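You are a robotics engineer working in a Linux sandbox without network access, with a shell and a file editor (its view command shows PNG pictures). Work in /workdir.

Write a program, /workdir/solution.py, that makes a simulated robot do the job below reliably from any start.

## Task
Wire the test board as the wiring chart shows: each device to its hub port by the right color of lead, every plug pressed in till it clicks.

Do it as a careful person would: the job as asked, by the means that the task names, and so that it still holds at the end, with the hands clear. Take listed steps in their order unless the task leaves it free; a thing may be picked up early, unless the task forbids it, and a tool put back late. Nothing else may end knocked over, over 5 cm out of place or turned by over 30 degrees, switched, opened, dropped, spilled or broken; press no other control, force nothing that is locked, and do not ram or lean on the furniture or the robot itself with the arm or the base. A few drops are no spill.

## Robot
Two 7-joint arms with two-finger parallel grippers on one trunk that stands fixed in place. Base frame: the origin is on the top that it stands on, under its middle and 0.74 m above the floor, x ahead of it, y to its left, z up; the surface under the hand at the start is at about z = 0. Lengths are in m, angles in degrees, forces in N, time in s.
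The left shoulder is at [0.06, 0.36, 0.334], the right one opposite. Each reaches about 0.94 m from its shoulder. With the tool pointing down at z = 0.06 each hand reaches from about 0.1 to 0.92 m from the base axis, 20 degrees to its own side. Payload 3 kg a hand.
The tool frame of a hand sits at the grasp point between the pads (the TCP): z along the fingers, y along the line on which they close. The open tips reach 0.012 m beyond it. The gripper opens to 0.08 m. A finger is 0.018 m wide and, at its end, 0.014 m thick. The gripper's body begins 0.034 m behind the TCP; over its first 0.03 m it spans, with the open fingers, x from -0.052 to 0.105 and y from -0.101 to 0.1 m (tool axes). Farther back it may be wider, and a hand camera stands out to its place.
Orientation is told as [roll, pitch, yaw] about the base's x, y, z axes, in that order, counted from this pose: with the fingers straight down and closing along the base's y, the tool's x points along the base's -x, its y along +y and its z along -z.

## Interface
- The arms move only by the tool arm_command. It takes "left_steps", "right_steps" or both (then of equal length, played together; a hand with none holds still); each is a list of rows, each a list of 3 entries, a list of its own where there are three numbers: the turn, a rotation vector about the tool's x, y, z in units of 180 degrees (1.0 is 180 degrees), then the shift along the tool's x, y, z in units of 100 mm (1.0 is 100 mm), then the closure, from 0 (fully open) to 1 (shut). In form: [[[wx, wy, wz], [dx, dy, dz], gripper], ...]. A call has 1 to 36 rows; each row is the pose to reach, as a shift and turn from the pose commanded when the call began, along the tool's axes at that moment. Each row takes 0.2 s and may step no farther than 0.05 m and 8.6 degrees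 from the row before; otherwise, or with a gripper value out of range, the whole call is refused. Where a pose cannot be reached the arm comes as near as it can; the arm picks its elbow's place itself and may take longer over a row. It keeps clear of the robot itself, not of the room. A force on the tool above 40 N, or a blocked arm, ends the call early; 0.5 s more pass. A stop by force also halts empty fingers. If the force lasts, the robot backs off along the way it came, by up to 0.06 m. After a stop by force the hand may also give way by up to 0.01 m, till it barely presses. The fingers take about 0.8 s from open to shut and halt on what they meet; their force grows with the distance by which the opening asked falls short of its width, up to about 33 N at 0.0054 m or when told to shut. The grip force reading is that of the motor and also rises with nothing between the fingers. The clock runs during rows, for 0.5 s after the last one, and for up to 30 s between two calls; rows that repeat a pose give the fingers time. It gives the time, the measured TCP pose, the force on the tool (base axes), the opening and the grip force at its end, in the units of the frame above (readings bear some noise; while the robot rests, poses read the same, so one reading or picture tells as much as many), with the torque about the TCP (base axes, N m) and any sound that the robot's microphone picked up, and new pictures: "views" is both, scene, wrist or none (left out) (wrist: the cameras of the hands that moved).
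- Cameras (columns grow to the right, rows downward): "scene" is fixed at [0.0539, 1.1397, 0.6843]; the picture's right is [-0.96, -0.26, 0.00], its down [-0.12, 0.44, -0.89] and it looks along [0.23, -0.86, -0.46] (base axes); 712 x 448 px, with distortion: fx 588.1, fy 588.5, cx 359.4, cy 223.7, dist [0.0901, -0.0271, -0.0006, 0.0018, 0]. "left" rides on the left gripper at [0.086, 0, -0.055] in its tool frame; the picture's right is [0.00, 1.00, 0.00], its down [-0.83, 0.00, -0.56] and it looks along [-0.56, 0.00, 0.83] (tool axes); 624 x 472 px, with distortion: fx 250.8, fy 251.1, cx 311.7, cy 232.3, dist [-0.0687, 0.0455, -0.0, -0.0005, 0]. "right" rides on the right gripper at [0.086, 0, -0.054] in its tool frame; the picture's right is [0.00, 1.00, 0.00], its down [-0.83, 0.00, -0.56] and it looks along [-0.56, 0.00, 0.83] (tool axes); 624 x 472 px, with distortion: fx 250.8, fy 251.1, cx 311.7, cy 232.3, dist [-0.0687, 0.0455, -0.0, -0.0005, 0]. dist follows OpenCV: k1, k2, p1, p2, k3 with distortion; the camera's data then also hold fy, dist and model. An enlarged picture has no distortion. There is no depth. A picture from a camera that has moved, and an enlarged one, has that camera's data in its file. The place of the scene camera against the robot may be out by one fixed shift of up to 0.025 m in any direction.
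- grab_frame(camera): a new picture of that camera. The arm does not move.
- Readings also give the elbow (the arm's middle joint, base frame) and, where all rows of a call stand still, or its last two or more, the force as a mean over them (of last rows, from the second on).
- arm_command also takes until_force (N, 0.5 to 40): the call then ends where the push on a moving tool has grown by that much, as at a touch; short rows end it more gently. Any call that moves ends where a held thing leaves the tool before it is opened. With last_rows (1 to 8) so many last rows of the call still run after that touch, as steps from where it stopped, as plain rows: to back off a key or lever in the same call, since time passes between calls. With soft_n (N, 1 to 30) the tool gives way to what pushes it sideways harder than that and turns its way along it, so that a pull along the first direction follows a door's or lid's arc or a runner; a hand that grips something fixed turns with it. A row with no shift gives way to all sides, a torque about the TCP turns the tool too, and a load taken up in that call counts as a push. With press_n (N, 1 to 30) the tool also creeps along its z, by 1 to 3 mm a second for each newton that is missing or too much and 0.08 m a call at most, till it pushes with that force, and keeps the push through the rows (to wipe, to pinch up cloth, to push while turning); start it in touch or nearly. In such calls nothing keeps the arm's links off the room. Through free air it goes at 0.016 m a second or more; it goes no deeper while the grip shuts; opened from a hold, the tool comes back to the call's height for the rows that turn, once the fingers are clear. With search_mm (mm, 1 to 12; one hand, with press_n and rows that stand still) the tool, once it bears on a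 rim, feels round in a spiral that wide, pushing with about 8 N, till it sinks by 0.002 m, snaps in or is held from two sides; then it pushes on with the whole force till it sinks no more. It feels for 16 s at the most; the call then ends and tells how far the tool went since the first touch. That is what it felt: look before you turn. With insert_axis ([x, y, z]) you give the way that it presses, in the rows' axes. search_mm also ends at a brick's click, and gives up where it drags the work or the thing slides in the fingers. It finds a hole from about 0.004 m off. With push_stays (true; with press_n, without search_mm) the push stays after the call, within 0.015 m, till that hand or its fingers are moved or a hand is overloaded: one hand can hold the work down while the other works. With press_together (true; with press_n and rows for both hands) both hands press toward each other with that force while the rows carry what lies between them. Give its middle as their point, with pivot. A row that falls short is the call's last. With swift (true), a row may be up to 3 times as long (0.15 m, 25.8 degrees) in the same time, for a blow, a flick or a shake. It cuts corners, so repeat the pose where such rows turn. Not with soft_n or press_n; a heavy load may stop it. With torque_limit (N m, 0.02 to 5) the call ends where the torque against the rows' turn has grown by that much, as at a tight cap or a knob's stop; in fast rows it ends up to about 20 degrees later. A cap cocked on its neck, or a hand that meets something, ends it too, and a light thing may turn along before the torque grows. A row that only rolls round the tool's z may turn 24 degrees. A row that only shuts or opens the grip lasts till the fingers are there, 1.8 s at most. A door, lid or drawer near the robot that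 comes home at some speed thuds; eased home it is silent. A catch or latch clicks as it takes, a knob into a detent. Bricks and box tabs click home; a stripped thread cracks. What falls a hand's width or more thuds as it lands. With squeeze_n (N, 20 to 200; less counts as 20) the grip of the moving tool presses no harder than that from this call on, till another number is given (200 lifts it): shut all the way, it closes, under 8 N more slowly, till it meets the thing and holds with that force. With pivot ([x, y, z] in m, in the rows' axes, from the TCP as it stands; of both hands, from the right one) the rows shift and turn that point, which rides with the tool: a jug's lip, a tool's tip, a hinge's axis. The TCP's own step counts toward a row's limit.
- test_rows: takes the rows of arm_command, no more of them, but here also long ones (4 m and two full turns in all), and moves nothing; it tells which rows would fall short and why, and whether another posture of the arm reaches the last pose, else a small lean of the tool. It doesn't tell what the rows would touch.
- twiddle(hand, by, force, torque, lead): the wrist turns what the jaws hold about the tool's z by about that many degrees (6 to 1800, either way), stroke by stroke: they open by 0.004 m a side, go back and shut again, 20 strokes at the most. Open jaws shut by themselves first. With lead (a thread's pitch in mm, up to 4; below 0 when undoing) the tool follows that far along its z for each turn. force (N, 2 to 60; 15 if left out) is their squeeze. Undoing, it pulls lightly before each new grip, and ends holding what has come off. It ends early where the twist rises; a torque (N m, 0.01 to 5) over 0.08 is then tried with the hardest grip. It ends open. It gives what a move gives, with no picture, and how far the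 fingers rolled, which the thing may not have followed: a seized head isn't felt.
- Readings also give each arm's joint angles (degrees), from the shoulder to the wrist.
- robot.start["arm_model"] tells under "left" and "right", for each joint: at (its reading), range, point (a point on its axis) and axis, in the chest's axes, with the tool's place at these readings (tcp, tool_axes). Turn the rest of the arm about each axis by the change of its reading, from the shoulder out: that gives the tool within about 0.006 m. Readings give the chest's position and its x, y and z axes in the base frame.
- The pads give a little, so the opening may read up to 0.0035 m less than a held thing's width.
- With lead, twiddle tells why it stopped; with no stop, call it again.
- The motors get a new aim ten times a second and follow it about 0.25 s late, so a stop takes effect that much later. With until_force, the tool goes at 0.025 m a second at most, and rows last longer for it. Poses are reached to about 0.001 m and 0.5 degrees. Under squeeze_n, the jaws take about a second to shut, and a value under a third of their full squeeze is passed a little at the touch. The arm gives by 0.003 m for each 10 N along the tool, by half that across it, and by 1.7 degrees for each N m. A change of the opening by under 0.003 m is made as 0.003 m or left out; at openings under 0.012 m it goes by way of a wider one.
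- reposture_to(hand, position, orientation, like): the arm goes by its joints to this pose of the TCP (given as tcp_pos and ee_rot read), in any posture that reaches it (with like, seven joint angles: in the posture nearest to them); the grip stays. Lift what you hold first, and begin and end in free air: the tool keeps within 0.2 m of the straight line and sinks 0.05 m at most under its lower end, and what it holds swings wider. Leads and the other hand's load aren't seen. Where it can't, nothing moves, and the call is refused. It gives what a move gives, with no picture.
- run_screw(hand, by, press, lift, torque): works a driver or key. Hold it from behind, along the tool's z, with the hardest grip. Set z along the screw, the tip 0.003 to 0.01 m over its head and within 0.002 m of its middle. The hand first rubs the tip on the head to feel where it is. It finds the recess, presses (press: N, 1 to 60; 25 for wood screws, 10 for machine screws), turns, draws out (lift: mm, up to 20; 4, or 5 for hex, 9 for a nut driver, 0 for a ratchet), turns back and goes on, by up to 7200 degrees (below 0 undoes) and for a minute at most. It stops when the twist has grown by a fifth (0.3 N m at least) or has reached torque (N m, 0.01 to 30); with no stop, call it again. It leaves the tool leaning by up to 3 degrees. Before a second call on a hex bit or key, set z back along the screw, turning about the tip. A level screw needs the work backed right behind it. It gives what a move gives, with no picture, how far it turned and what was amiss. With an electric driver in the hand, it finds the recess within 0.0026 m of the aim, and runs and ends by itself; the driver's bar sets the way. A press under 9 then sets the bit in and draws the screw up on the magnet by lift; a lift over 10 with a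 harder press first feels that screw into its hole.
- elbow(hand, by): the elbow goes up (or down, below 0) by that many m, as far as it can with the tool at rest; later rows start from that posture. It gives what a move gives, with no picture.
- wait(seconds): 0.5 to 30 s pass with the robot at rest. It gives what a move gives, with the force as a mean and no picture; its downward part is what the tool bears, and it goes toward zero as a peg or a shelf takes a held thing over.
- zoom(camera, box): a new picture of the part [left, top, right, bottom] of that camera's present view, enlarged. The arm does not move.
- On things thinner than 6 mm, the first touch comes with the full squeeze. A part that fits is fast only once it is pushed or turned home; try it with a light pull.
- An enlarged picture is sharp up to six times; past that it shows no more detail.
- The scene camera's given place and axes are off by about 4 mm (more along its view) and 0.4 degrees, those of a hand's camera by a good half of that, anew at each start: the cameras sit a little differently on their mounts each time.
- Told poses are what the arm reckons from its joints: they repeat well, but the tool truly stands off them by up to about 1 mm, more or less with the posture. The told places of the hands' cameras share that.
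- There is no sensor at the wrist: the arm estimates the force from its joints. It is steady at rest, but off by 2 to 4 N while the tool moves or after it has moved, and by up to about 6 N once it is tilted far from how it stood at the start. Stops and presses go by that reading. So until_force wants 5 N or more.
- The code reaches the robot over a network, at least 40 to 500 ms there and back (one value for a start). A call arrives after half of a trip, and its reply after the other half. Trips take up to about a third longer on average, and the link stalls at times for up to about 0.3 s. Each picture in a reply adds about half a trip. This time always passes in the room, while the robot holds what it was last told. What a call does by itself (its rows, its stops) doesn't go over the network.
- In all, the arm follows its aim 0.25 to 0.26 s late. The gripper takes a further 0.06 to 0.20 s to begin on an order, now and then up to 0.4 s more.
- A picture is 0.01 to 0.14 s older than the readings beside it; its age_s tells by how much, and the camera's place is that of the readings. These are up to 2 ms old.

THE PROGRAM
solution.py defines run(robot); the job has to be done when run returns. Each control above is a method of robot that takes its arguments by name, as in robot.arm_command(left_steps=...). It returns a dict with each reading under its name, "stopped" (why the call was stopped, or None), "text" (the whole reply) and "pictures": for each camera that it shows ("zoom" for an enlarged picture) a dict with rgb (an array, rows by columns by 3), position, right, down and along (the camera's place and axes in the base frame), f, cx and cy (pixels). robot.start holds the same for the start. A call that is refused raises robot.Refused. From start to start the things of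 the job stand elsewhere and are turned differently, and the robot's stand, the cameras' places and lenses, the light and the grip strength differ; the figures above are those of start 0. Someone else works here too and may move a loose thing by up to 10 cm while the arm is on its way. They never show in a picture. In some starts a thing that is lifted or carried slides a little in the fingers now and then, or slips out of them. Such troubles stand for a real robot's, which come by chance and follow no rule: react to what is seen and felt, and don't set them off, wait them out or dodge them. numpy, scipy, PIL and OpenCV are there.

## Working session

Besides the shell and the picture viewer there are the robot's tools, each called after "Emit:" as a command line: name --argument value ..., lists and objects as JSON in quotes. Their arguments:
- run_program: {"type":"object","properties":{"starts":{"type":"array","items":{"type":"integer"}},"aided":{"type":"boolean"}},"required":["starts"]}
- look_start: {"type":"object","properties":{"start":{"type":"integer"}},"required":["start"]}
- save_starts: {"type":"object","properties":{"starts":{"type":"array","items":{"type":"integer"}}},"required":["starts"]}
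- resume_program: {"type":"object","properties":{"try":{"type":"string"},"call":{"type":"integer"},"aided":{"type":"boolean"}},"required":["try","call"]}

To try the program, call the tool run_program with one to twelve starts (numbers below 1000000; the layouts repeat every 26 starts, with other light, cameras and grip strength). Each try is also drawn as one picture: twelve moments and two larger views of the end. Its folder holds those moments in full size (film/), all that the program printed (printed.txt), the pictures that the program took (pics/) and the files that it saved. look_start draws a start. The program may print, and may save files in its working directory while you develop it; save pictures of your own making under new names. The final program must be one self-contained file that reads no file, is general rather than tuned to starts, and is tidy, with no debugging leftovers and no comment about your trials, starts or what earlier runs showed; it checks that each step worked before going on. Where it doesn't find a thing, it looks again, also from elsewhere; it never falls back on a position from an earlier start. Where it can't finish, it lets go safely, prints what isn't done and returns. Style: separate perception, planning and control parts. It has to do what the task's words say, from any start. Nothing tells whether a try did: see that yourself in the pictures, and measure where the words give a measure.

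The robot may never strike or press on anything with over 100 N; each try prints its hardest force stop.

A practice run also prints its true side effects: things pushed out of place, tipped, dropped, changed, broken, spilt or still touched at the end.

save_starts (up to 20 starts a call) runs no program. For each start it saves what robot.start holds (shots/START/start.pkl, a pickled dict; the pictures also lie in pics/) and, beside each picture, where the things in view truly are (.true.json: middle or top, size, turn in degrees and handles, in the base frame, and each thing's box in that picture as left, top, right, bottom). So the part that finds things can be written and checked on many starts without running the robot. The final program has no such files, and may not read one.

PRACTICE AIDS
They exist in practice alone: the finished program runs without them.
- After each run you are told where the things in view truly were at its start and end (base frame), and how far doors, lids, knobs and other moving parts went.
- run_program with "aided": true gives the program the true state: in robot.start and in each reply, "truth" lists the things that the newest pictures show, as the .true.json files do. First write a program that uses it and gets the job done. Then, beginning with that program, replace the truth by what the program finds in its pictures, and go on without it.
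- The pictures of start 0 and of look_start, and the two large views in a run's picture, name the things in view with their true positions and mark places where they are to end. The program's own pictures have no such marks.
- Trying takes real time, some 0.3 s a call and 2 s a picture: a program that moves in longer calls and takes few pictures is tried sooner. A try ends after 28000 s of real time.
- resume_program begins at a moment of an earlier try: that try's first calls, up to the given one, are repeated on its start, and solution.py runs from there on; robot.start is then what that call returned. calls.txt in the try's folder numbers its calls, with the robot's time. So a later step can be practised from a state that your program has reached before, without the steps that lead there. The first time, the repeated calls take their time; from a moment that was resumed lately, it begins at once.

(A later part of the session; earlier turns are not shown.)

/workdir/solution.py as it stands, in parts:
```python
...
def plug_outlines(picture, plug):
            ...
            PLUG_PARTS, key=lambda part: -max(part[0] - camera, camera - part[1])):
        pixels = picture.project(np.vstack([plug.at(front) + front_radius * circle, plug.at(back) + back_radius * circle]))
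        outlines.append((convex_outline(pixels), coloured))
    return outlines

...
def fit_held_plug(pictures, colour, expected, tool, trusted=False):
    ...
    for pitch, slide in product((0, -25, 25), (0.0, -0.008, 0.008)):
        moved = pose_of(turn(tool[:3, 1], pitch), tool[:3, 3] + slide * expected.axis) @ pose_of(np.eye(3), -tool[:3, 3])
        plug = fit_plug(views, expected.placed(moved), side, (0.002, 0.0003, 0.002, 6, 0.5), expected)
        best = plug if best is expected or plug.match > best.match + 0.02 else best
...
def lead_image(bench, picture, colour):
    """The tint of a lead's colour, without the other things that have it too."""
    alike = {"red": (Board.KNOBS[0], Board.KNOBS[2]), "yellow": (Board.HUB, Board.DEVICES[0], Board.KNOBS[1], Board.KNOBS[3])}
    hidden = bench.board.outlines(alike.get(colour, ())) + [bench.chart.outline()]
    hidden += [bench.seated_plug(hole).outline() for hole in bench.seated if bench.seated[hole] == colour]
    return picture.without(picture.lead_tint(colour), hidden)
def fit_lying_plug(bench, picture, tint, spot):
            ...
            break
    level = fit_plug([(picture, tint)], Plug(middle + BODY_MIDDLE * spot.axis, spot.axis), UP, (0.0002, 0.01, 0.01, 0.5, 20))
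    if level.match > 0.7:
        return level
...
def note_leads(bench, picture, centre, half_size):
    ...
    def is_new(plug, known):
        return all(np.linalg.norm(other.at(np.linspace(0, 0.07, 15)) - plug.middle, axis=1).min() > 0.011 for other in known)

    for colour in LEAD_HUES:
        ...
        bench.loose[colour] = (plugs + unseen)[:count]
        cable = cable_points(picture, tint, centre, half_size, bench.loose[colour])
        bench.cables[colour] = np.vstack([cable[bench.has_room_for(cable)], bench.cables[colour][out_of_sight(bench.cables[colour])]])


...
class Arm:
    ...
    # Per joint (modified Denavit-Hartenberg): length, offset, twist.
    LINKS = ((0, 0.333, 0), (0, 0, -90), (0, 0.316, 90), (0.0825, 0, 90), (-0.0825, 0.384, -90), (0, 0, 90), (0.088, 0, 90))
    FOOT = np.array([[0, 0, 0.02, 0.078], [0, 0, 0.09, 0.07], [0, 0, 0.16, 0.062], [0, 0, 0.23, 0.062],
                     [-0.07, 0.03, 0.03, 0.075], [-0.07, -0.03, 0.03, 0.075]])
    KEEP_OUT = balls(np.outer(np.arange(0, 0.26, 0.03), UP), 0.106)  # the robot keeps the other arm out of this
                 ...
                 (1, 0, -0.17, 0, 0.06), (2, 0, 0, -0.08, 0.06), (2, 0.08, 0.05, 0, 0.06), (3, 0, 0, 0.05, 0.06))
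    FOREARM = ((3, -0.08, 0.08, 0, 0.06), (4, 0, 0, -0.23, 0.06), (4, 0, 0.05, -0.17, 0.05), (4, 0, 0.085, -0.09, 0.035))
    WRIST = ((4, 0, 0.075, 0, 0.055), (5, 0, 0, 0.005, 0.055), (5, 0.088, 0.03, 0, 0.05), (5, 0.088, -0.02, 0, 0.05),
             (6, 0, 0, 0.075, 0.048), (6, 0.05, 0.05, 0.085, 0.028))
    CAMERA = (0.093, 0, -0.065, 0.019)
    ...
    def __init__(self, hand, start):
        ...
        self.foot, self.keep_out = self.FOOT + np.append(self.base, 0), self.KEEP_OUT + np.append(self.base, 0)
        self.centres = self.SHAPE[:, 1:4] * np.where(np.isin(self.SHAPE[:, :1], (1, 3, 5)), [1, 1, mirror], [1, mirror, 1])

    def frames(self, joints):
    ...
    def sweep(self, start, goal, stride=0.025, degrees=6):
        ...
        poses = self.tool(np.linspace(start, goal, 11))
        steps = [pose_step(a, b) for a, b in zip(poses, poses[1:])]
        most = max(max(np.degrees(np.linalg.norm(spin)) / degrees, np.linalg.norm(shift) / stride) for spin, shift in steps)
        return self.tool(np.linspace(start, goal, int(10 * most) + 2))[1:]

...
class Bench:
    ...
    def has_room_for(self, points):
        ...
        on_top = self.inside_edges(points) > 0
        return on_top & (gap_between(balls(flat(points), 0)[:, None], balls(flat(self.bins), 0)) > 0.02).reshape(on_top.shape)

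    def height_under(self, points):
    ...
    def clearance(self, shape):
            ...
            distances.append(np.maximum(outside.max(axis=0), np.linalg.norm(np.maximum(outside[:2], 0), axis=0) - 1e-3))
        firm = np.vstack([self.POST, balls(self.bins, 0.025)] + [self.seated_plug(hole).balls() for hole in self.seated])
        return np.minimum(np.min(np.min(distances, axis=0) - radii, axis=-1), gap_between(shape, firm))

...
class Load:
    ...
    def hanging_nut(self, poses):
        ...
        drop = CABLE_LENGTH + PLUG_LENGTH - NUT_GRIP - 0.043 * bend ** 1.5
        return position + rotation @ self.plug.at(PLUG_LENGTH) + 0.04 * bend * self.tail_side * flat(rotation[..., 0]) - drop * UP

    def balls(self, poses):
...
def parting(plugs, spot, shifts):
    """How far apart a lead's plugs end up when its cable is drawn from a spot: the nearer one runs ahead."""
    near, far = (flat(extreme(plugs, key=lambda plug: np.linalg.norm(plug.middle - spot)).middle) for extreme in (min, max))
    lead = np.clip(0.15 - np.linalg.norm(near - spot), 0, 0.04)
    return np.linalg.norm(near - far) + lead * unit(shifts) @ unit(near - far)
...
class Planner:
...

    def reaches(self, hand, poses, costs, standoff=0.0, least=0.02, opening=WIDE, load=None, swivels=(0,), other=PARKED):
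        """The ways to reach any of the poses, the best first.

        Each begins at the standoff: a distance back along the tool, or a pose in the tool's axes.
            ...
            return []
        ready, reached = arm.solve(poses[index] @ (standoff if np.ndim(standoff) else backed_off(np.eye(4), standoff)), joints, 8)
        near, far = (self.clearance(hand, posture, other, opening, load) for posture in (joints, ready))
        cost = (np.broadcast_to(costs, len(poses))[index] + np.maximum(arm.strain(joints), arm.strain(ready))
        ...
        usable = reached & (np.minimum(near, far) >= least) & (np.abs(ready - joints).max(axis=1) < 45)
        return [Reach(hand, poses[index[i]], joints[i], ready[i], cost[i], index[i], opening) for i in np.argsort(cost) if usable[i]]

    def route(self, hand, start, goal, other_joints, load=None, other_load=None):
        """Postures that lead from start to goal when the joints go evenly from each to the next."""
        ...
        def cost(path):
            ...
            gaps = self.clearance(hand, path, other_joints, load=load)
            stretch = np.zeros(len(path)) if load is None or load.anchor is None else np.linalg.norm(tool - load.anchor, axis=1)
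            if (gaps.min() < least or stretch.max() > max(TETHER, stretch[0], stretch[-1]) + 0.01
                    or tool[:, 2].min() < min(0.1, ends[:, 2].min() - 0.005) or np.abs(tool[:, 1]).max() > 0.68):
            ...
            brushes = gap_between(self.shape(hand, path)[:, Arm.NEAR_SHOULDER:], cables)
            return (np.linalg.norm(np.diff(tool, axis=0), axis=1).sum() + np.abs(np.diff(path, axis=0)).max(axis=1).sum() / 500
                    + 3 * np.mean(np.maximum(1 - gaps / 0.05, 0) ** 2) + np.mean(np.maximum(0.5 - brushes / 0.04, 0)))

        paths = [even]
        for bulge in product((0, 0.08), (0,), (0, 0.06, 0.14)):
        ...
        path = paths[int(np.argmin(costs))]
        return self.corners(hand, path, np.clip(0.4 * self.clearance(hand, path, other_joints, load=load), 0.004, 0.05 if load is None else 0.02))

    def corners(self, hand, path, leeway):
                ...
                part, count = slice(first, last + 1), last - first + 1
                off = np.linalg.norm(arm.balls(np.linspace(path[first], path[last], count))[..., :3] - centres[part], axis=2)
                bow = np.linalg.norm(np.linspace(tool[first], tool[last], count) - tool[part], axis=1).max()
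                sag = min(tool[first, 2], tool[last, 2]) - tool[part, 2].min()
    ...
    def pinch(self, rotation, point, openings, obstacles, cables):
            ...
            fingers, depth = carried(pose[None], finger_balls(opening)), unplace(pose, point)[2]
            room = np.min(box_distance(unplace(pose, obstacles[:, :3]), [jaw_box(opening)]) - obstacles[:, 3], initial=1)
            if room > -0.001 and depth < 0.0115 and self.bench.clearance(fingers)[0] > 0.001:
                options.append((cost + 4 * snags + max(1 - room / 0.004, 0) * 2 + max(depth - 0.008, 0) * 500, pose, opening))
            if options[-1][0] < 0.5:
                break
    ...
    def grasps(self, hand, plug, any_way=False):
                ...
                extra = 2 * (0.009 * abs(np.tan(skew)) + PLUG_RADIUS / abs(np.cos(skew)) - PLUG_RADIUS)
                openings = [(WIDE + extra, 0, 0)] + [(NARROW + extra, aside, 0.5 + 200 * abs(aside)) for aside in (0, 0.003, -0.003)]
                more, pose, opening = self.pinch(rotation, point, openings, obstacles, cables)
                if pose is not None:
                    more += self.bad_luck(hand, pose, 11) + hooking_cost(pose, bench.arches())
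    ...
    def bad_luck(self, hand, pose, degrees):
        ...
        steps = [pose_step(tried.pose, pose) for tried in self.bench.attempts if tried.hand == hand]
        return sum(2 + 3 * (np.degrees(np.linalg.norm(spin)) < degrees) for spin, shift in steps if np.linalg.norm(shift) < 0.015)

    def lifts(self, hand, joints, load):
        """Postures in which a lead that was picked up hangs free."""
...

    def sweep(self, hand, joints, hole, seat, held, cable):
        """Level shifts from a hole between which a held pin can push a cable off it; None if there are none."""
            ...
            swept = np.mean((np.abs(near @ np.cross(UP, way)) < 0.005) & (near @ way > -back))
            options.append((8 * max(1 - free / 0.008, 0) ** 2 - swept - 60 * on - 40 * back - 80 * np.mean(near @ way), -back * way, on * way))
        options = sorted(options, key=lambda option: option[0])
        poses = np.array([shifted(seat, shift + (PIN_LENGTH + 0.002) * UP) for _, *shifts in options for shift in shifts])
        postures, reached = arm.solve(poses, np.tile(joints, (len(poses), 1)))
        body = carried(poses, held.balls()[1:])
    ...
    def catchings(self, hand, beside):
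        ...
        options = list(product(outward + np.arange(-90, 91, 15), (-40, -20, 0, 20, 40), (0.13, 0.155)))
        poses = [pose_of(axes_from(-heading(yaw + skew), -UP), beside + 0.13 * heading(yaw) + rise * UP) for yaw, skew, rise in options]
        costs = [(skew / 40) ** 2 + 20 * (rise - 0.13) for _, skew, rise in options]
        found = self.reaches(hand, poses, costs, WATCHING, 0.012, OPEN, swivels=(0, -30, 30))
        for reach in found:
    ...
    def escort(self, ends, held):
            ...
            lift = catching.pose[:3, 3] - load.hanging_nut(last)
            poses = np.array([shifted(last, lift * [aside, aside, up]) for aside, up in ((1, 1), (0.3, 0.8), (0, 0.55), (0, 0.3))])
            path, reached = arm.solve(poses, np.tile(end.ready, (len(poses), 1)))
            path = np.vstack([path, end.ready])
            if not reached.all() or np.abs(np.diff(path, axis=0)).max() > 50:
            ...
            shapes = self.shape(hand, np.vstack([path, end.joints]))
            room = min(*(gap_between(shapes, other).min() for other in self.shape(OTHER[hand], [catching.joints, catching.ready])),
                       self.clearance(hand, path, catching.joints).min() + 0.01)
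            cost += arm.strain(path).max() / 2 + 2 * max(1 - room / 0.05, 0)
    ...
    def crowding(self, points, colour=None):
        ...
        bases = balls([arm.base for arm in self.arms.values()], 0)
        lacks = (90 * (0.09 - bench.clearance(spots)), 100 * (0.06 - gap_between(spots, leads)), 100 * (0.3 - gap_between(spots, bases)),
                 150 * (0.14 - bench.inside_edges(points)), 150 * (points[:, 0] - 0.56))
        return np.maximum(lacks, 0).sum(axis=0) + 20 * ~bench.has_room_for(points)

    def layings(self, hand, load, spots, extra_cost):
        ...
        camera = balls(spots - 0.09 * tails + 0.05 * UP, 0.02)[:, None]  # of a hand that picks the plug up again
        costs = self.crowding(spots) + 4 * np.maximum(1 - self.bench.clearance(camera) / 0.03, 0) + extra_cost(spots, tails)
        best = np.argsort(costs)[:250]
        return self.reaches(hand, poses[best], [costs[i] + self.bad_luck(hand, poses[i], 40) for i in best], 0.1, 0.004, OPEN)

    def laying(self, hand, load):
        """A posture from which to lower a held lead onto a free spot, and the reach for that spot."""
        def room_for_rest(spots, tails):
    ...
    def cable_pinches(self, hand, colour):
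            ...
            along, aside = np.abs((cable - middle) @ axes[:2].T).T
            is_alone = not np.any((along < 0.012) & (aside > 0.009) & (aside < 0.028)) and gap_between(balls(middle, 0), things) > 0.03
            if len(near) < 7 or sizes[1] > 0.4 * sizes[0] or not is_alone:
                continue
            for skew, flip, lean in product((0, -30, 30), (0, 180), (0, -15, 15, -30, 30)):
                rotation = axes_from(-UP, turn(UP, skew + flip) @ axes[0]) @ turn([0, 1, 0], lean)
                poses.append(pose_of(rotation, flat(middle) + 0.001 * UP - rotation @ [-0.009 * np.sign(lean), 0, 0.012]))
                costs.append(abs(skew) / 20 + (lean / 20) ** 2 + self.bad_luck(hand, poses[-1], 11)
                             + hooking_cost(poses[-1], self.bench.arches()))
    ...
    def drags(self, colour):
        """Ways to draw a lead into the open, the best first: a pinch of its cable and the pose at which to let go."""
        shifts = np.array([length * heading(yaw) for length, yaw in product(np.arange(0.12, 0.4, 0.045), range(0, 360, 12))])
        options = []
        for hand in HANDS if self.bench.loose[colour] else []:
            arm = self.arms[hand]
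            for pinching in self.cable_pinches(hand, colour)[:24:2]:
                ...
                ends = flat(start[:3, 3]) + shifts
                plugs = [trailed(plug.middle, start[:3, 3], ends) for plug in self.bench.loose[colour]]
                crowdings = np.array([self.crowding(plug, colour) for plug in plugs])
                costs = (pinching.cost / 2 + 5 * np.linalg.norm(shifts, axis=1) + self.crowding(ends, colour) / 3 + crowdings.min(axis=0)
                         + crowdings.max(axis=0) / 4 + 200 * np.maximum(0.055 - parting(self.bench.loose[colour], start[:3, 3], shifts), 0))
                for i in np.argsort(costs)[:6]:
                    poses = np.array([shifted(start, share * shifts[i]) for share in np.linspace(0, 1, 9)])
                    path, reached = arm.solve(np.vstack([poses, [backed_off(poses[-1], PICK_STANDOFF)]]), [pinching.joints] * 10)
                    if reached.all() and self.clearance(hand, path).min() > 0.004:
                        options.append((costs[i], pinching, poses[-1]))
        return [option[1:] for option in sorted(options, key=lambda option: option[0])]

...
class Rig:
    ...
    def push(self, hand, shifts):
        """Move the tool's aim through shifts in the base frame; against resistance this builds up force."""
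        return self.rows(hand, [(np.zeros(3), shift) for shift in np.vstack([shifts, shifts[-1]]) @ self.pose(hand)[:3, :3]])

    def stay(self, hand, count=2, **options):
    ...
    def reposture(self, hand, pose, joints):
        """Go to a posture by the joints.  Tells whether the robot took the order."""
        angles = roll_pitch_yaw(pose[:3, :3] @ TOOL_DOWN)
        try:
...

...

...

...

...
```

```bash
cd /workdir && rm -rf /tmp/src_pre_tidy && cp -r src /tmp/src_pre_tidy && cp solution.py /tmp/solution_pre_tidy.py && cat > /tmp/tidy1.py <<'EOF'
exec(open('/workdir/dev/ed.py').read())
sub(C,
("""        pixels = picture.project(np.vstack([plug.at(front) + front_radius * circle, plug.at(back) + back_radius * circle]))
        outlines.append((convex_outline(pixels), coloured))
""","""        rims = np.vstack([plug.at(front) + front_radius * circle, plug.at(back) + back_radius * circle])
        outlines.append((convex_outline(picture.project(rims)), coloured))
"""),
("""        moved = pose_of(turn(tool[:3, 1], pitch), tool[:3, 3] + slide * expected.axis) @ pose_of(np.eye(3), -tool[:3, 3])
""","""        pivot = pose_of(np.eye(3), -tool[:3, 3])
        moved = pose_of(turn(tool[:3, 1], pitch), tool[:3, 3] + slide * expected.axis) @ pivot
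"""),
("""    alike = {"red": (Board.KNOBS[0], Board.KNOBS[2]), "yellow": (Board.HUB, Board.DEVICES[0], Board.KNOBS[1], Board.KNOBS[3])}
""","""    alike = {"red": (Board.KNOBS[0], Board.KNOBS[2]),
             "yellow": (Board.HUB, Board.DEVICES[0], Board.KNOBS[1], Board.KNOBS[3])}
"""),
("""    level = fit_plug([(picture, tint)], Plug(middle + BODY_MIDDLE * spot.axis, spot.axis), UP, (0.0002, 0.01, 0.01, 0.5, 20))
""","""    guess = Plug(middle + BODY_MIDDLE * spot.axis, spot.axis)
    level = fit_plug([(picture, tint)], guess, UP, (0.0002, 0.01, 0.01, 0.5, 20))
"""),
("""        return all(np.linalg.norm(other.at(np.linspace(0, 0.07, 15)) - plug.middle, axis=1).min() > 0.011 for other in known)
""","""        spines = [other.at(np.linspace(0, 0.07, 15)) for other in known]
        return all(np.linalg.norm(spine - plug.middle, axis=1).min() > 0.011 for spine in spines)
"""),
("""        cable = cable_points(picture, tint, centre, half_size, bench.loose[colour])
        bench.cables[colour] = np.vstack([cable[bench.has_room_for(cable)], bench.cables[colour][out_of_sight(bench.cables[colour])]])
""","""        cable, known = cable_points(picture, tint, centre, half_size, bench.loose[colour]), bench.cables[colour]
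        bench.cables[colour] = np.vstack([cable[bench.has_room_for(cable)], known[out_of_sight(known)]])
"""),
)
sub(D,
("""    LINKS = ((0, 0.333, 0), (0, 0, -90), (0, 0.316, 90), (0.0825, 0, 90), (-0.0825, 0.384, -90), (0, 0, 90), (0.088, 0, 90))
""","""    LINKS = ((0, 0.333, 0), (0, 0, -90), (0, 0.316, 90), (0.0825, 0, 90), (-0.0825, 0.384, -90),
             (0, 0, 90), (0.088, 0, 90))
"""),
("""    FOREARM = ((3, -0.08, 0.08, 0, 0.06), (4, 0, 0, -0.23, 0.06), (4, 0, 0.05, -0.17, 0.05), (4, 0, 0.085, -0.09, 0.035))
""","""    FOREARM = ((3, -0.08, 0.08, 0, 0.06), (4, 0, 0, -0.23, 0.06), (4, 0, 0.05, -0.17, 0.05),
               (4, 0, 0.085, -0.09, 0.035))
"""),
("""        self.centres = self.SHAPE[:, 1:4] * np.where(np.isin(self.SHAPE[:, :1], (1, 3, 5)), [1, 1, mirror], [1, mirror, 1])
""","""        flips = np.where(np.isin(self.SHAPE[:, :1], (1, 3, 5)), [1, 1, mirror], [1, mirror, 1])
        self.centres = self.SHAPE[:, 1:4] * flips
"""),
("""        steps = [pose_step(a, b) for a, b in zip(poses, poses[1:])]
        most = max(max(np.degrees(np.linalg.norm(spin)) / degrees, np.linalg.norm(shift) / stride) for spin, shift in steps)
""","""        spin, shift = np.linalg.norm([pose_step(a, b) for a, b in zip(poses, poses[1:])], axis=-1).max(axis=0)
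        most = max(np.degrees(spin) / degrees, shift / stride)
"""),
("""        return on_top & (gap_between(balls(flat(points), 0)[:, None], balls(flat(self.bins), 0)) > 0.02).reshape(on_top.shape)
""","""        to_bins = gap_between(balls(flat(points), 0)[:, None], balls(flat(self.bins), 0))
        return on_top & (to_bins > 0.02).reshape(on_top.shape)
"""),
("""        firm = np.vstack([self.POST, balls(self.bins, 0.025)] + [self.seated_plug(hole).balls() for hole in self.seated])
""","""        plugs = [self.seated_plug(hole).balls() for hole in self.seated]
        firm = np.vstack([self.POST, balls(self.bins, 0.025), *plugs])
"""),
)
sub(P,
("""        return position + rotation @ self.plug.at(PLUG_LENGTH) + 0.04 * bend * self.tail_side * flat(rotation[..., 0]) - drop * UP
""","""        bow = 0.04 * bend * self.tail_side * flat(rotation[..., 0])
        return position + rotation @ self.plug.at(PLUG_LENGTH) + bow - drop * UP
"""),
("""    near, far = (flat(extreme(plugs, key=lambda plug: np.linalg.norm(plug.middle - spot)).middle) for extreme in (min, max))
""","""    plugs = sorted(plugs, key=lambda plug: np.linalg.norm(plug.middle - spot))
    near, far = flat(plugs[0].middle), flat(plugs[-1].middle)
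"""),
("""    def reaches(self, hand, poses, costs, standoff=0.0, least=0.02, opening=WIDE, load=None, swivels=(0,), other=PARKED):
""","""    def reaches(self, hand, poses, costs, standoff=0.0, least=0.02, opening=WIDE, load=None, swivels=(0,),
                other=PARKED):
"""),
("""        ready, reached = arm.solve(poses[index] @ (standoff if np.ndim(standoff) else backed_off(np.eye(4), standoff)), joints, 8)
""","""        standoff = standoff if np.ndim(standoff) else backed_off(np.eye(4), standoff)
        ready, reached = arm.solve(poses[index] @ standoff, joints, 8)
"""),
("""        return [Reach(hand, poses[index[i]], joints[i], ready[i], cost[i], index[i], opening) for i in np.argsort(cost) if usable[i]]
""","""        return [Reach(hand, poses[index[i]], joints[i], ready[i], cost[i], index[i], opening)
                for i in np.argsort(cost) if usable[i]]
"""),
("""            stretch = np.zeros(len(path)) if load is None or load.anchor is None else np.linalg.norm(tool - load.anchor, axis=1)
""","""            is_tied = load is not None and load.anchor is not None
            stretch = np.linalg.norm(tool - load.anchor, axis=1) if is_tied else np.zeros(len(path))
"""),
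("""            return (np.linalg.norm(np.diff(tool, axis=0), axis=1).sum() + np.abs(np.diff(path, axis=0)).max(axis=1).sum() / 500
                    + 3 * np.mean(np.maximum(1 - gaps / 0.05, 0) ** 2) + np.mean(np.maximum(0.5 - brushes / 0.04, 0)))
""","""            return (np.linalg.norm(np.diff(tool, axis=0), axis=1).sum()
                    + np.abs(np.diff(path, axis=0)).max(axis=1).sum() / 500
                    + 3 * np.mean(np.maximum(1 - gaps / 0.05, 0) ** 2) + np.mean(np.maximum(0.5 - brushes / 0.04, 0)))
"""),
("""        return self.corners(hand, path, np.clip(0.4 * self.clearance(hand, path, other_joints, load=load), 0.004, 0.05 if load is None else 0.02))
""","""        leeway = 0.4 * self.clearance(hand, path, other_joints, load=load)
        return self.corners(hand, path, np.clip(leeway, 0.004, 0.05 if load is None else 0.02))
"""),
("""                off = np.linalg.norm(arm.balls(np.linspace(path[first], path[last], count))[..., :3] - centres[part], axis=2)
""","""                shortcut = np.linspace(path[first], path[last], count)
                off = np.linalg.norm(arm.balls(shortcut)[..., :3] - centres[part], axis=2)
"""),
("""            room = np.min(box_distance(unplace(pose, obstacles[:, :3]), [jaw_box(opening)]) - obstacles[:, 3], initial=1)
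            if room > -0.001 and depth < 0.0115 and self.bench.clearance(fingers)[0] > 0.001:
                options.append((cost + 4 * snags + max(1 - room / 0.004, 0) * 2 + max(depth - 0.008, 0) * 500, pose, opening))
""","""            rooms = box_distance(unplace(pose, obstacles[:, :3]), [jaw_box(opening)]) - obstacles[:, 3]
            room = np.min(rooms, initial=1)
            if room > -0.001 and depth < 0.0115 and self.bench.clearance(fingers)[0] > 0.001:
                cost = cost + 4 * snags + max(1 - room / 0.004, 0) * 2 + max(depth - 0.008, 0) * 500
                options.append((cost, pose, opening))
"""),
("""                openings = [(WIDE + extra, 0, 0)] + [(NARROW + extra, aside, 0.5 + 200 * abs(aside)) for aside in (0, 0.003, -0.003)]
""","""                openings = [(WIDE + extra, 0, 0)]
                openings += [(NARROW + extra, aside, 0.5 + 200 * abs(aside)) for aside in (0, 0.003, -0.003)]
"""),
("""        return sum(2 + 3 * (np.degrees(np.linalg.norm(spin)) < degrees) for spin, shift in steps if np.linalg.norm(shift) < 0.015)
""","""        return sum(2 + 3 * (np.degrees(np.linalg.norm(spin)) < degrees)
                   for spin, shift in steps if np.linalg.norm(shift) < 0.015)
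"""),
("def sweep(self, hand, joints, hole, seat, held, cable):","def sweep(self, hand, joints, seat, held, cable):"),
("""            options.append((8 * max(1 - free / 0.008, 0) ** 2 - swept - 60 * on - 40 * back - 80 * np.mean(near @ way), -back * way, on * way))
""","""            cost = 8 * max(1 - free / 0.008, 0) ** 2 - swept - 60 * on - 40 * back - 80 * np.mean(near @ way)
            options.append((cost, -back * way, on * way))
"""),
("""        poses = np.array([shifted(seat, shift + (PIN_LENGTH + 0.002) * UP) for _, *shifts in options for shift in shifts])
""","""        above = shifted(seat, (PIN_LENGTH + 0.002) * UP)
        poses = np.array([shifted(above, shift) for _, *shifts in options for shift in shifts])
"""),
("""        poses = [pose_of(axes_from(-heading(yaw + skew), -UP), beside + 0.13 * heading(yaw) + rise * UP) for yaw, skew, rise in options]
""","""        poses = [pose_of(axes_from(-heading(yaw + skew), -UP), beside + 0.13 * heading(yaw) + rise * UP)
                 for yaw, skew, rise in options]
"""),
("""            poses = np.array([shifted(last, lift * [aside, aside, up]) for aside, up in ((1, 1), (0.3, 0.8), (0, 0.55), (0, 0.3))])
""","""            poses = np.array([shifted(last, lift * [aside, aside, up])
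                              for aside, up in ((1, 1), (0.3, 0.8), (0, 0.55), (0, 0.3))])
"""),
("""            room = min(*(gap_between(shapes, other).min() for other in self.shape(OTHER[hand], [catching.joints, catching.ready])),
""","""            others = self.shape(OTHER[hand], [catching.joints, catching.ready])
            room = min(*(gap_between(shapes, other).min() for other in others),
"""),
("""        lacks = (90 * (0.09 - bench.clearance(spots)), 100 * (0.06 - gap_between(spots, leads)), 100 * (0.3 - gap_between(spots, bases)),
                 150 * (0.14 - bench.inside_edges(points)), 150 * (points[:, 0] - 0.56))
""","""        lacks = (90 * (0.09 - bench.clearance(spots)), 100 * (0.06 - gap_between(spots, leads)),
                 100 * (0.3 - gap_between(spots, bases)), 150 * (0.14 - bench.inside_edges(points)),
                 150 * (points[:, 0] - 0.56))
"""),
("""        costs = self.crowding(spots) + 4 * np.maximum(1 - self.bench.clearance(camera) / 0.03, 0) + extra_cost(spots, tails)
        best = np.argsort(costs)[:250]
        return self.reaches(hand, poses[best], [costs[i] + self.bad_luck(hand, poses[i], 40) for i in best], 0.1, 0.004, OPEN)
""","""        costs = self.crowding(spots) + 4 * np.maximum(1 - self.bench.clearance(camera) / 0.03, 0)
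        costs += extra_cost(spots, tails)
        best = np.argsort(costs)[:250]
        costs = [costs[i] + self.bad_luck(hand, poses[i], 40) for i in best]
        return self.reaches(hand, poses[best], costs, 0.1, 0.004, OPEN)
"""),
("""            is_alone = not np.any((along < 0.012) & (aside > 0.009) & (aside < 0.028)) and gap_between(balls(middle, 0), things) > 0.03
            if len(near) < 7 or sizes[1] > 0.4 * sizes[0] or not is_alone:
                continue
""","""            is_straight = len(near) >= 7 and sizes[1] <= 0.4 * sizes[0]
            is_doubled = np.any((along < 0.012) & (aside > 0.009) & (aside < 0.028))
            if not is_straight or is_doubled or gap_between(balls(middle, 0), things) <= 0.03:
                continue
"""),
("""                poses.append(pose_of(rotation, flat(middle) + 0.001 * UP - rotation @ [-0.009 * np.sign(lean), 0, 0.012]))
""","""                finger_edge = rotation @ [-0.009 * np.sign(lean), 0, 0.012]
                poses.append(pose_of(rotation, flat(middle) + 0.001 * UP - finger_edge))
"""),
("""        shifts = np.array([length * heading(yaw) for length, yaw in product(np.arange(0.12, 0.4, 0.045), range(0, 360, 12))])
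        options = []
        for hand in HANDS if self.bench.loose[colour] else []:
""","""        shifts = np.array([length * heading(yaw) for length in np.arange(0.12, 0.4, 0.045) for yaw in range(0, 360, 12)])
        plugs, options = self.bench.loose[colour], []
        for hand in HANDS if plugs else []:
"""),
("""                plugs = [trailed(plug.middle, start[:3, 3], ends) for plug in self.bench.loose[colour]]
                crowdings = np.array([self.crowding(plug, colour) for plug in plugs])
                costs = (pinching.cost / 2 + 5 * np.linalg.norm(shifts, axis=1) + self.crowding(ends, colour) / 3 + crowdings.min(axis=0)
                         + crowdings.max(axis=0) / 4 + 200 * np.maximum(0.055 - parting(self.bench.loose[colour], start[:3, 3], shifts), 0))
""","""                crowdings = [self.crowding(trailed(plug.middle, start[:3, 3], ends), colour) for plug in plugs]
                costs = (pinching.cost / 2 + 5 * np.linalg.norm(shifts, axis=1) + self.crowding(ends, colour) / 3
                         + np.min(crowdings, axis=0) + np.max(crowdings, axis=0) / 4
                         + 200 * np.maximum(0.055 - parting(plugs, start[:3, 3], shifts), 0))
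"""),
("""                    poses = np.array([shifted(start, share * shifts[i]) for share in np.linspace(0, 1, 9)])
                    path, reached = arm.solve(np.vstack([poses, [backed_off(poses[-1], PICK_STANDOFF)]]), [pinching.joints] * 10)
                    if reached.all() and self.clearance(hand, path).min() > 0.004:
                        options.append((costs[i], pinching, poses[-1]))
""","""                    poses = [shifted(start, share * shifts[i]) for share in np.linspace(0, 1, 9)]
                    leaving = backed_off(poses[-1], PICK_STANDOFF)
                    path, reached = arm.solve(np.array(poses + [leaving]), [pinching.joints] * 10)
                    if reached.all() and self.clearance(hand, path).min() > 0.004:
                        options.append((costs[i], pinching, poses[-1]))
"""),
("""        shifts = np.array([length * heading(yaw) for length in np.arange(0.12, 0.4, 0.045) for yaw in range(0, 360, 12)])
""","""        lengths = np.arange(0.12, 0.4, 0.045)
        shifts = np.array([length * heading(yaw) for length, yaw in product(lengths, range(0, 360, 12))])
"""),
)
sub(F,
("""        return self.rows(hand, [(np.zeros(3), shift) for shift in np.vstack([shifts, shifts[-1]]) @ self.pose(hand)[:3, :3]])
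""","""        shifts = np.vstack([shifts, shifts[-1]]) @ self.pose(hand)[:3, :3]
        return self.rows(hand, [(np.zeros(3), shift) for shift in shifts])
"""),
("""        angles = roll_pitch_yaw(pose[:3, :3] @ TOOL_DOWN)
        try:
            self.call("reposture_to", hand=hand, position=pose[:3, 3].tolist(), orientation=angles, like=joints.tolist())
""","""        position, angles = pose[:3, 3].tolist(), roll_pitch_yaw(pose[:3, :3] @ TOOL_DOWN)
        try:
            self.call("reposture_to", hand=hand, position=position, orientation=angles, like=joints.tolist())
"""),
("""        return np.abs(joints - self.rig.joints(hand)).max() < 8 and np.linalg.norm(shift) < 0.003 and np.linalg.norm(spin) < 0.02
""","""        is_near = np.linalg.norm(shift) < 0.003 and np.linalg.norm(spin) < 0.02
        return is_near and np.abs(joints - self.rig.joints(hand)).max() < 8
"""),
("""        side = 1 if hand == "left" else -1
        self.park(OTHER[hand])
        return self.go_and_look(hand, pose_of(turn([0, 1, 0], 15) @ TOOL_DOWN, [0.38 + ahead, side * (0.27 - inward), 0.42]))
""","""        position = [0.38 + ahead, (0.27 - inward) * (1 if hand == "left" else -1), 0.42]
        self.park(OTHER[hand])
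        return self.go_and_look(hand, pose_of(turn([0, 1, 0], 15) @ TOOL_DOWN, position))
"""),
("""            poses = [pose_of(turn(UP, side * yaw) @ TOOL_DOWN, flat(board.middle) + [ahead, 0, height]) for ahead in (0, 0.03)]
""","""            poses = [pose_of(turn(UP, side * yaw) @ TOOL_DOWN, flat(board.middle) + [ahead, 0, height])
                     for ahead in (0, 0.03)]
"""),
("""            plug = min(self.bench.loose[colour], key=lambda seen: np.linalg.norm(seen.middle - plug.middle), default=None)
""","""            plugs = self.bench.loose[colour]
            plug = min(plugs, key=lambda seen: np.linalg.norm(seen.middle - plug.middle), default=None)
"""),
("""                self.bench.loose[colour] = [seen if known is plug else known for known in self.bench.loose[colour]]
""","""                self.bench.loose[colour] = [seen if known is plug else known for known in plugs]
"""),
("""            fits = [fit_plug(views, Plug(plug.at(back), plug.axis), UP, (0.001, 0.005, 0.01, 3, 15)) for back in (0, 0.01, 0.02)]
""","""            fits = [fit_plug(views, Plug(plug.at(back), plug.axis), UP, (0.001, 0.005, 0.01, 3, 15))
                    for back in (0, 0.01, 0.02)]
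"""),
("def clear_hole(self, hand, hole, seat, cable):","def clear_hole(self, hand, seat, cable):"),
("self.planner.sweep(hand, self.rig.joints(hand), hole, seat, self.held[hand], cable)","self.planner.sweep(hand, self.rig.joints(hand), seat, self.held[hand], cable)"),
("self.clear_hole(hand, hole, seat, cable)","self.clear_hole(hand, seat, cable)"),
("""            cable = cable_at_hole(picture, self.bench, hole, self.wire.colour, self.held[hand].placed(self.rig.pose(hand)))
""","""            plug = self.held[hand].placed(self.rig.pose(hand))
            cable = cable_at_hole(picture, self.bench, hole, self.wire.colour, plug)
"""),
("""            for grasp in self.planner.insertions(hand, hole, toward, standoff=PICK_STANDOFF)[:1] if cost < np.inf else []:
                yield cost + grasp.cost, (grasp, hole)
""","""            if cost < np.inf:
                for grasp in self.planner.insertions(hand, hole, toward, standoff=PICK_STANDOFF)[:1]:
                    yield cost + grasp.cost, (grasp, hole)
"""),
("""            for grasp in self.planner.grasps(hand, plug, any_way)[:1] if cost < np.inf else []:
                yield cost + grasp.cost, (grasp, plug, any_way)
""","""            if cost < np.inf:
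                for grasp in self.planner.grasps(hand, plug, any_way)[:1]:
                    yield cost + grasp.cost, (grasp, plug, any_way)
"""),
)
EOF
python3 /tmp/tidy1.py && python3 dev/build.py final && python3 /tmp/lint.py; cat dev/main_full.py; cat dev/hooks.py | head -120
```

```text
2284 lines
once: []
undefined: set()
['DEV']
def dev_main(job):
    DEV['start'] = job.rig.robot.start


import pickle, time as _time, os, json
np.set_printoptions(precision=4, suppress=True, linewidth=200)
DEV = dict(n=0, pics=[], truth=[], t0=_time.process_time(), log=open('log.txt', 'w'), job=None)
def dev_log(*a):
    print(*a, file=DEV['log'], flush=True)
def dev_note(*a):
    dev_log('   ', *[round(x, 4) if isinstance(x, float) else x for x in a])
def dev_call(rig, control, arguments):
    DEV['n'] += 1
    s = rig.state
    if 'truth' in s and s.get('pictures'):
        t = s['truth']; DEV['truth'] = t['things'] if isinstance(t, dict) else t
    if control in ('wait', 'grab_frame', 'zoom') or 'views' in arguments: return
    h = arguments.get('hand') or ('left' if 'left_steps' in arguments else 'right')
    extra = [l for l in s['text'].split('\n') if l.strip() and not l.startswith(('left_', 'right_', 'chest', 'time', 'left joints', 'right joints'))]
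    opts = {k: v for k, v in arguments.items() if k in ('until_force', 'press_n', 'search_mm')}
    dev_log(DEV['n'], 't%.0f' % s['time'], control[:3], h[0], s[h + '_tcp_pos'], [round(v) for v in s[h + '_joint angles']], 'F', s[h + '_force'], 'gap', s[h + '_finger_gap'], opts or '', str(s['stopped'] or '')[:60], ' '.join(extra)[:120])
def dev_picture(job, hand, blockers, data):
    k = len(DEV['pics'])
    cv2.imwrite('p%03d.png' % k, data['rgb'][:, :, ::-1])
    DEV['pics'].append(dict(data={a: b for a, b in data.items() if a != 'rgb'}, hand=hand, gains=job.gains[hand], mount=job.mounts[hand], pose=job.rig.pose(hand), blockers=blockers, truth=DEV['truth'], call=DEV['n']))
    dev_log('    pic', k, hand, 'call', DEV['n'])
def dev_plug(job, tag, colour, plug, pose=None):
    txt = ''
    ts = [t for t in DEV['truth'] if t['name'] == colour + ' plug']
    if ts:
        t = min(ts, key=lambda t: np.linalg.norm(t['centre'] - plug.at(0.0265)))
        txt = 'err %s tilt %s/%.1f' % (((plug.at(0.0265) - t['centre']) * 1000).round(1), t.get('tilt'), angle_between(plug.axis, -UP))
    p = plug if pose is None else plug.seen_from(pose)
    dev_log('   ', tag, colour, 'm%.2f' % plug.match, 'tip', (p.tip * 1000).round(1), 'axis', p.axis.round(3), txt)
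def dev_dump(job, name):
    b = job.bench
    pickle.dump(dict(board=(b.board.pose[:3, 3], b.board.yaw), chart=b.chart.pose, bins=b.bins, seated=dict(b.seated), cables=dict(b.cables),
        loose={c: [(p.tip, p.axis, p.match) for p in v] for c, v in b.loose.items()}, wires=[(w.colour, w.device, w.port) for w in job.wires],
        gains=job.gains, mounts=job.mounts, boards={h: (x.pose[:3, 3], x.yaw) for h, x in job.boards.items()}, closure=dict(job.rig.closure), held={h: (p.tip, p.axis) for h, p in job.held.items()}, wire=job.wire and job.wire.colour, failures=job.failures,
        start={k: v for k, v in DEV['start'].items() if k != 'pictures'}), open(name, 'wb'))
def dev_end(job):
    pickle.dump(DEV['pics'], open('pics.pkl', 'wb'))
    try: dev_dump(job, 'bench.pkl')
    except Exception as e: dev_log('no dump', e)
    print('calls', DEV['n'], 'pics', len(DEV['pics']), 'cpu %.0f' % (_time.process_time() - DEV['t0']), 'seated', len(job.bench.seated))
def dev_load(job, path):
    D = pickle.load(open(path, 'rb')); b = job.bench
    DEV['start'] = D['start']
    b.board = Board(*D['board']); b.chart = Chart(0, 0, 0); b.chart.pose = D['chart']; b.bins = D['bins']; b.seated = D['seated']; b.cables = D['cables']
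    b.loose = {c: [Plug(*p) for p in v] for c, v in D['loose'].items()}
    job.wires = [Wire(*w) for w in D['wires']]; job.gains = D['gains']; job.mounts = D['mounts']; job.boards = {h: Board(*v) for h, v in D['boards'].items()}
    job.rig.closure = D['closure']; job.held = {h: Plug(*p) for h, p in D.get('held', {}).items()}
    job.wire = next((w for w in job.wires if w.colour == D.get('wire')), None); job.failures = D.get('failures', 0)
def dev_step(job):
    dev_dump(job, 'step%03d.pkl' % DEV['n']); pickle.dump(DEV['pics'], open('pics.pkl', 'wb'))
    dev_log('STEP call', DEV['n'], 't%.0f' % job.rig.state['time'], job.wire and job.wire.colour, {h: ((p.tip * 1000).round(1), p.axis.round(2)) for h, p in job.held.items()}, job.bench.seated)
def dev_setback(trouble):
    import traceback
    dev_note('SETBACK', trouble)
    if not isinstance(trouble, Trouble): dev_log(traceback.format_exc())
_run = run
def run(robot):
    if 'arm_model' not in robot.start:
        robot.start = {**pickle.load(open('/workdir/shots/0/start.pkl', 'rb')), **robot.start}
    _run(robot)
```

```bash
cd /workdir && python3 dev/build.py full && cat /tmp/u1.py && cat > /tmp/chk.py <<'EOF'
import sys, glob, time
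sys.path.insert(0,'/workdir/dev'); sys.path.insert(0,'/tmp')
exec(open('/tmp/u1.py').read())
EOF
cat /tmp/q8.py; ls tries 2>/dev/null | tail -3; ls
```

```text
2372 lines
import pickle,glob,time,re
src=''.join(l for l in ''.join(open(f).read() for f in sorted(glob.glob('/workdir/src/[a-z]_*.py'))).splitlines(True))
import os; os.chdir('/tmp')
exec(src); exec(open('/workdir/dev/hooks.py').read())
class R: pass
def job_at(path):
    D=pickle.load(open(path,'rb')); r=R(); r.start=D['start']; j=Job(r); dev_load(j,path); return j
exec(open('/tmp/u1.py').read())
import sys
for d in sorted(glob.glob('/workdir/runs/034_*')+glob.glob('/workdir/runs/037_*'))[int(sys.argv[1])::2]:
    f=sorted(glob.glob(d+'/step*.pkl'),key=lambda f:int(f.split('step')[-1][:-4]))[0]
    j=job_at(f); out=[]
    while j.wires_to_do():
        options=[]
        for wire in j.wires_to_do():
            options += [(wire, *way) for way in sorted(j.ways_to_fetch(wire), key=lambda way: way[0])[:1]]
        if not options: out.append('NONE'); break
        reaches = {wire.colour: arguments[0] for wire, _, _, arguments in options}
        w,c,act,args=min(options, key=lambda option: option[1] - j.urgency(option[0], reaches))
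        out.append('%s %.1f%s%s'%(w.colour[:3],c,'' if act.__name__=='pick' and not args[2] else '*' if act.__name__=='pick' else ' '+act.__name__,' H%.0f'%h if (h:=hooking_cost(args[0].pose,j.bench.arches()))>0 else ''))
        for h in j.bench.board.holes_of(w): j.bench.seated[h]=w.colour
        j.bench.forget(w.colour)
    print(d[-8:],' | '.join(out),flush=True)
dev
pics
runs
shots
solution.py
src
start0
view
```

```bash
cd /workdir && (timeout 500 python3 /tmp/q8.py 0 > /tmp/q8_new0.txt 2>&1 &) ; sed 's#/workdir/src/#/tmp/src_pre_tidy/#' /tmp/u1.py > /tmp/u1_old.py; sed 's#/tmp/u1.py#/tmp/u1_old.py#' /tmp/q8.py > /tmp/q8_old.py; timeout 500 python3 /tmp/q8_old.py 0 > /tmp/q8_old0.txt 2>&1; sleep 10; diff /tmp/q8_new0.txt /tmp/q8_old0.txt && echo same; cat /tmp/q8_new0.txt
```

```text
same
start100 blu 0.7 | yel 2.2 | pur 2.4 | red 5.5 | gre 5.8
start102 gre 1.2 | pur 1.5 | blu 3.2 | red 4.1 | yel 14.0 drag
start104 gre 0.9 | pur 0.9 | blu 0.6 | red 4.6 | yel 4.8
start106 blu 0.6 | yel 2.1 | pur 1.6 | gre 4.6 | red 5.4
start108 blu 0.8 | yel 1.5 | pur 2.2 | red 7.3 | gre 9.4 H0
start110 gre 0.6 | blu 0.6 | yel 2.5 | pur 0.9 | red 5.6
start112 gre 0.6 | blu 0.6 | yel 2.8 | pur 3.7 | red 4.8
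start114 blu 0.7 | pur 1.0 | yel 2.6 | red 5.6 | gre 5.9
start116 gre 0.6 | blu 0.8 | yel 2.8 | red 5.1 | pur 13.4*
start118 gre 0.7 | blu 0.6 | yel 1.9 | pur 1.0 | red 3.5
start120 gre 1.2 | blu 1.0 | pur 1.3 | red 5.6 | yel 7.8
start122 gre 1.3 | red 2.8 | blu 5.0 | yel 9.8* | pur 1.5
```

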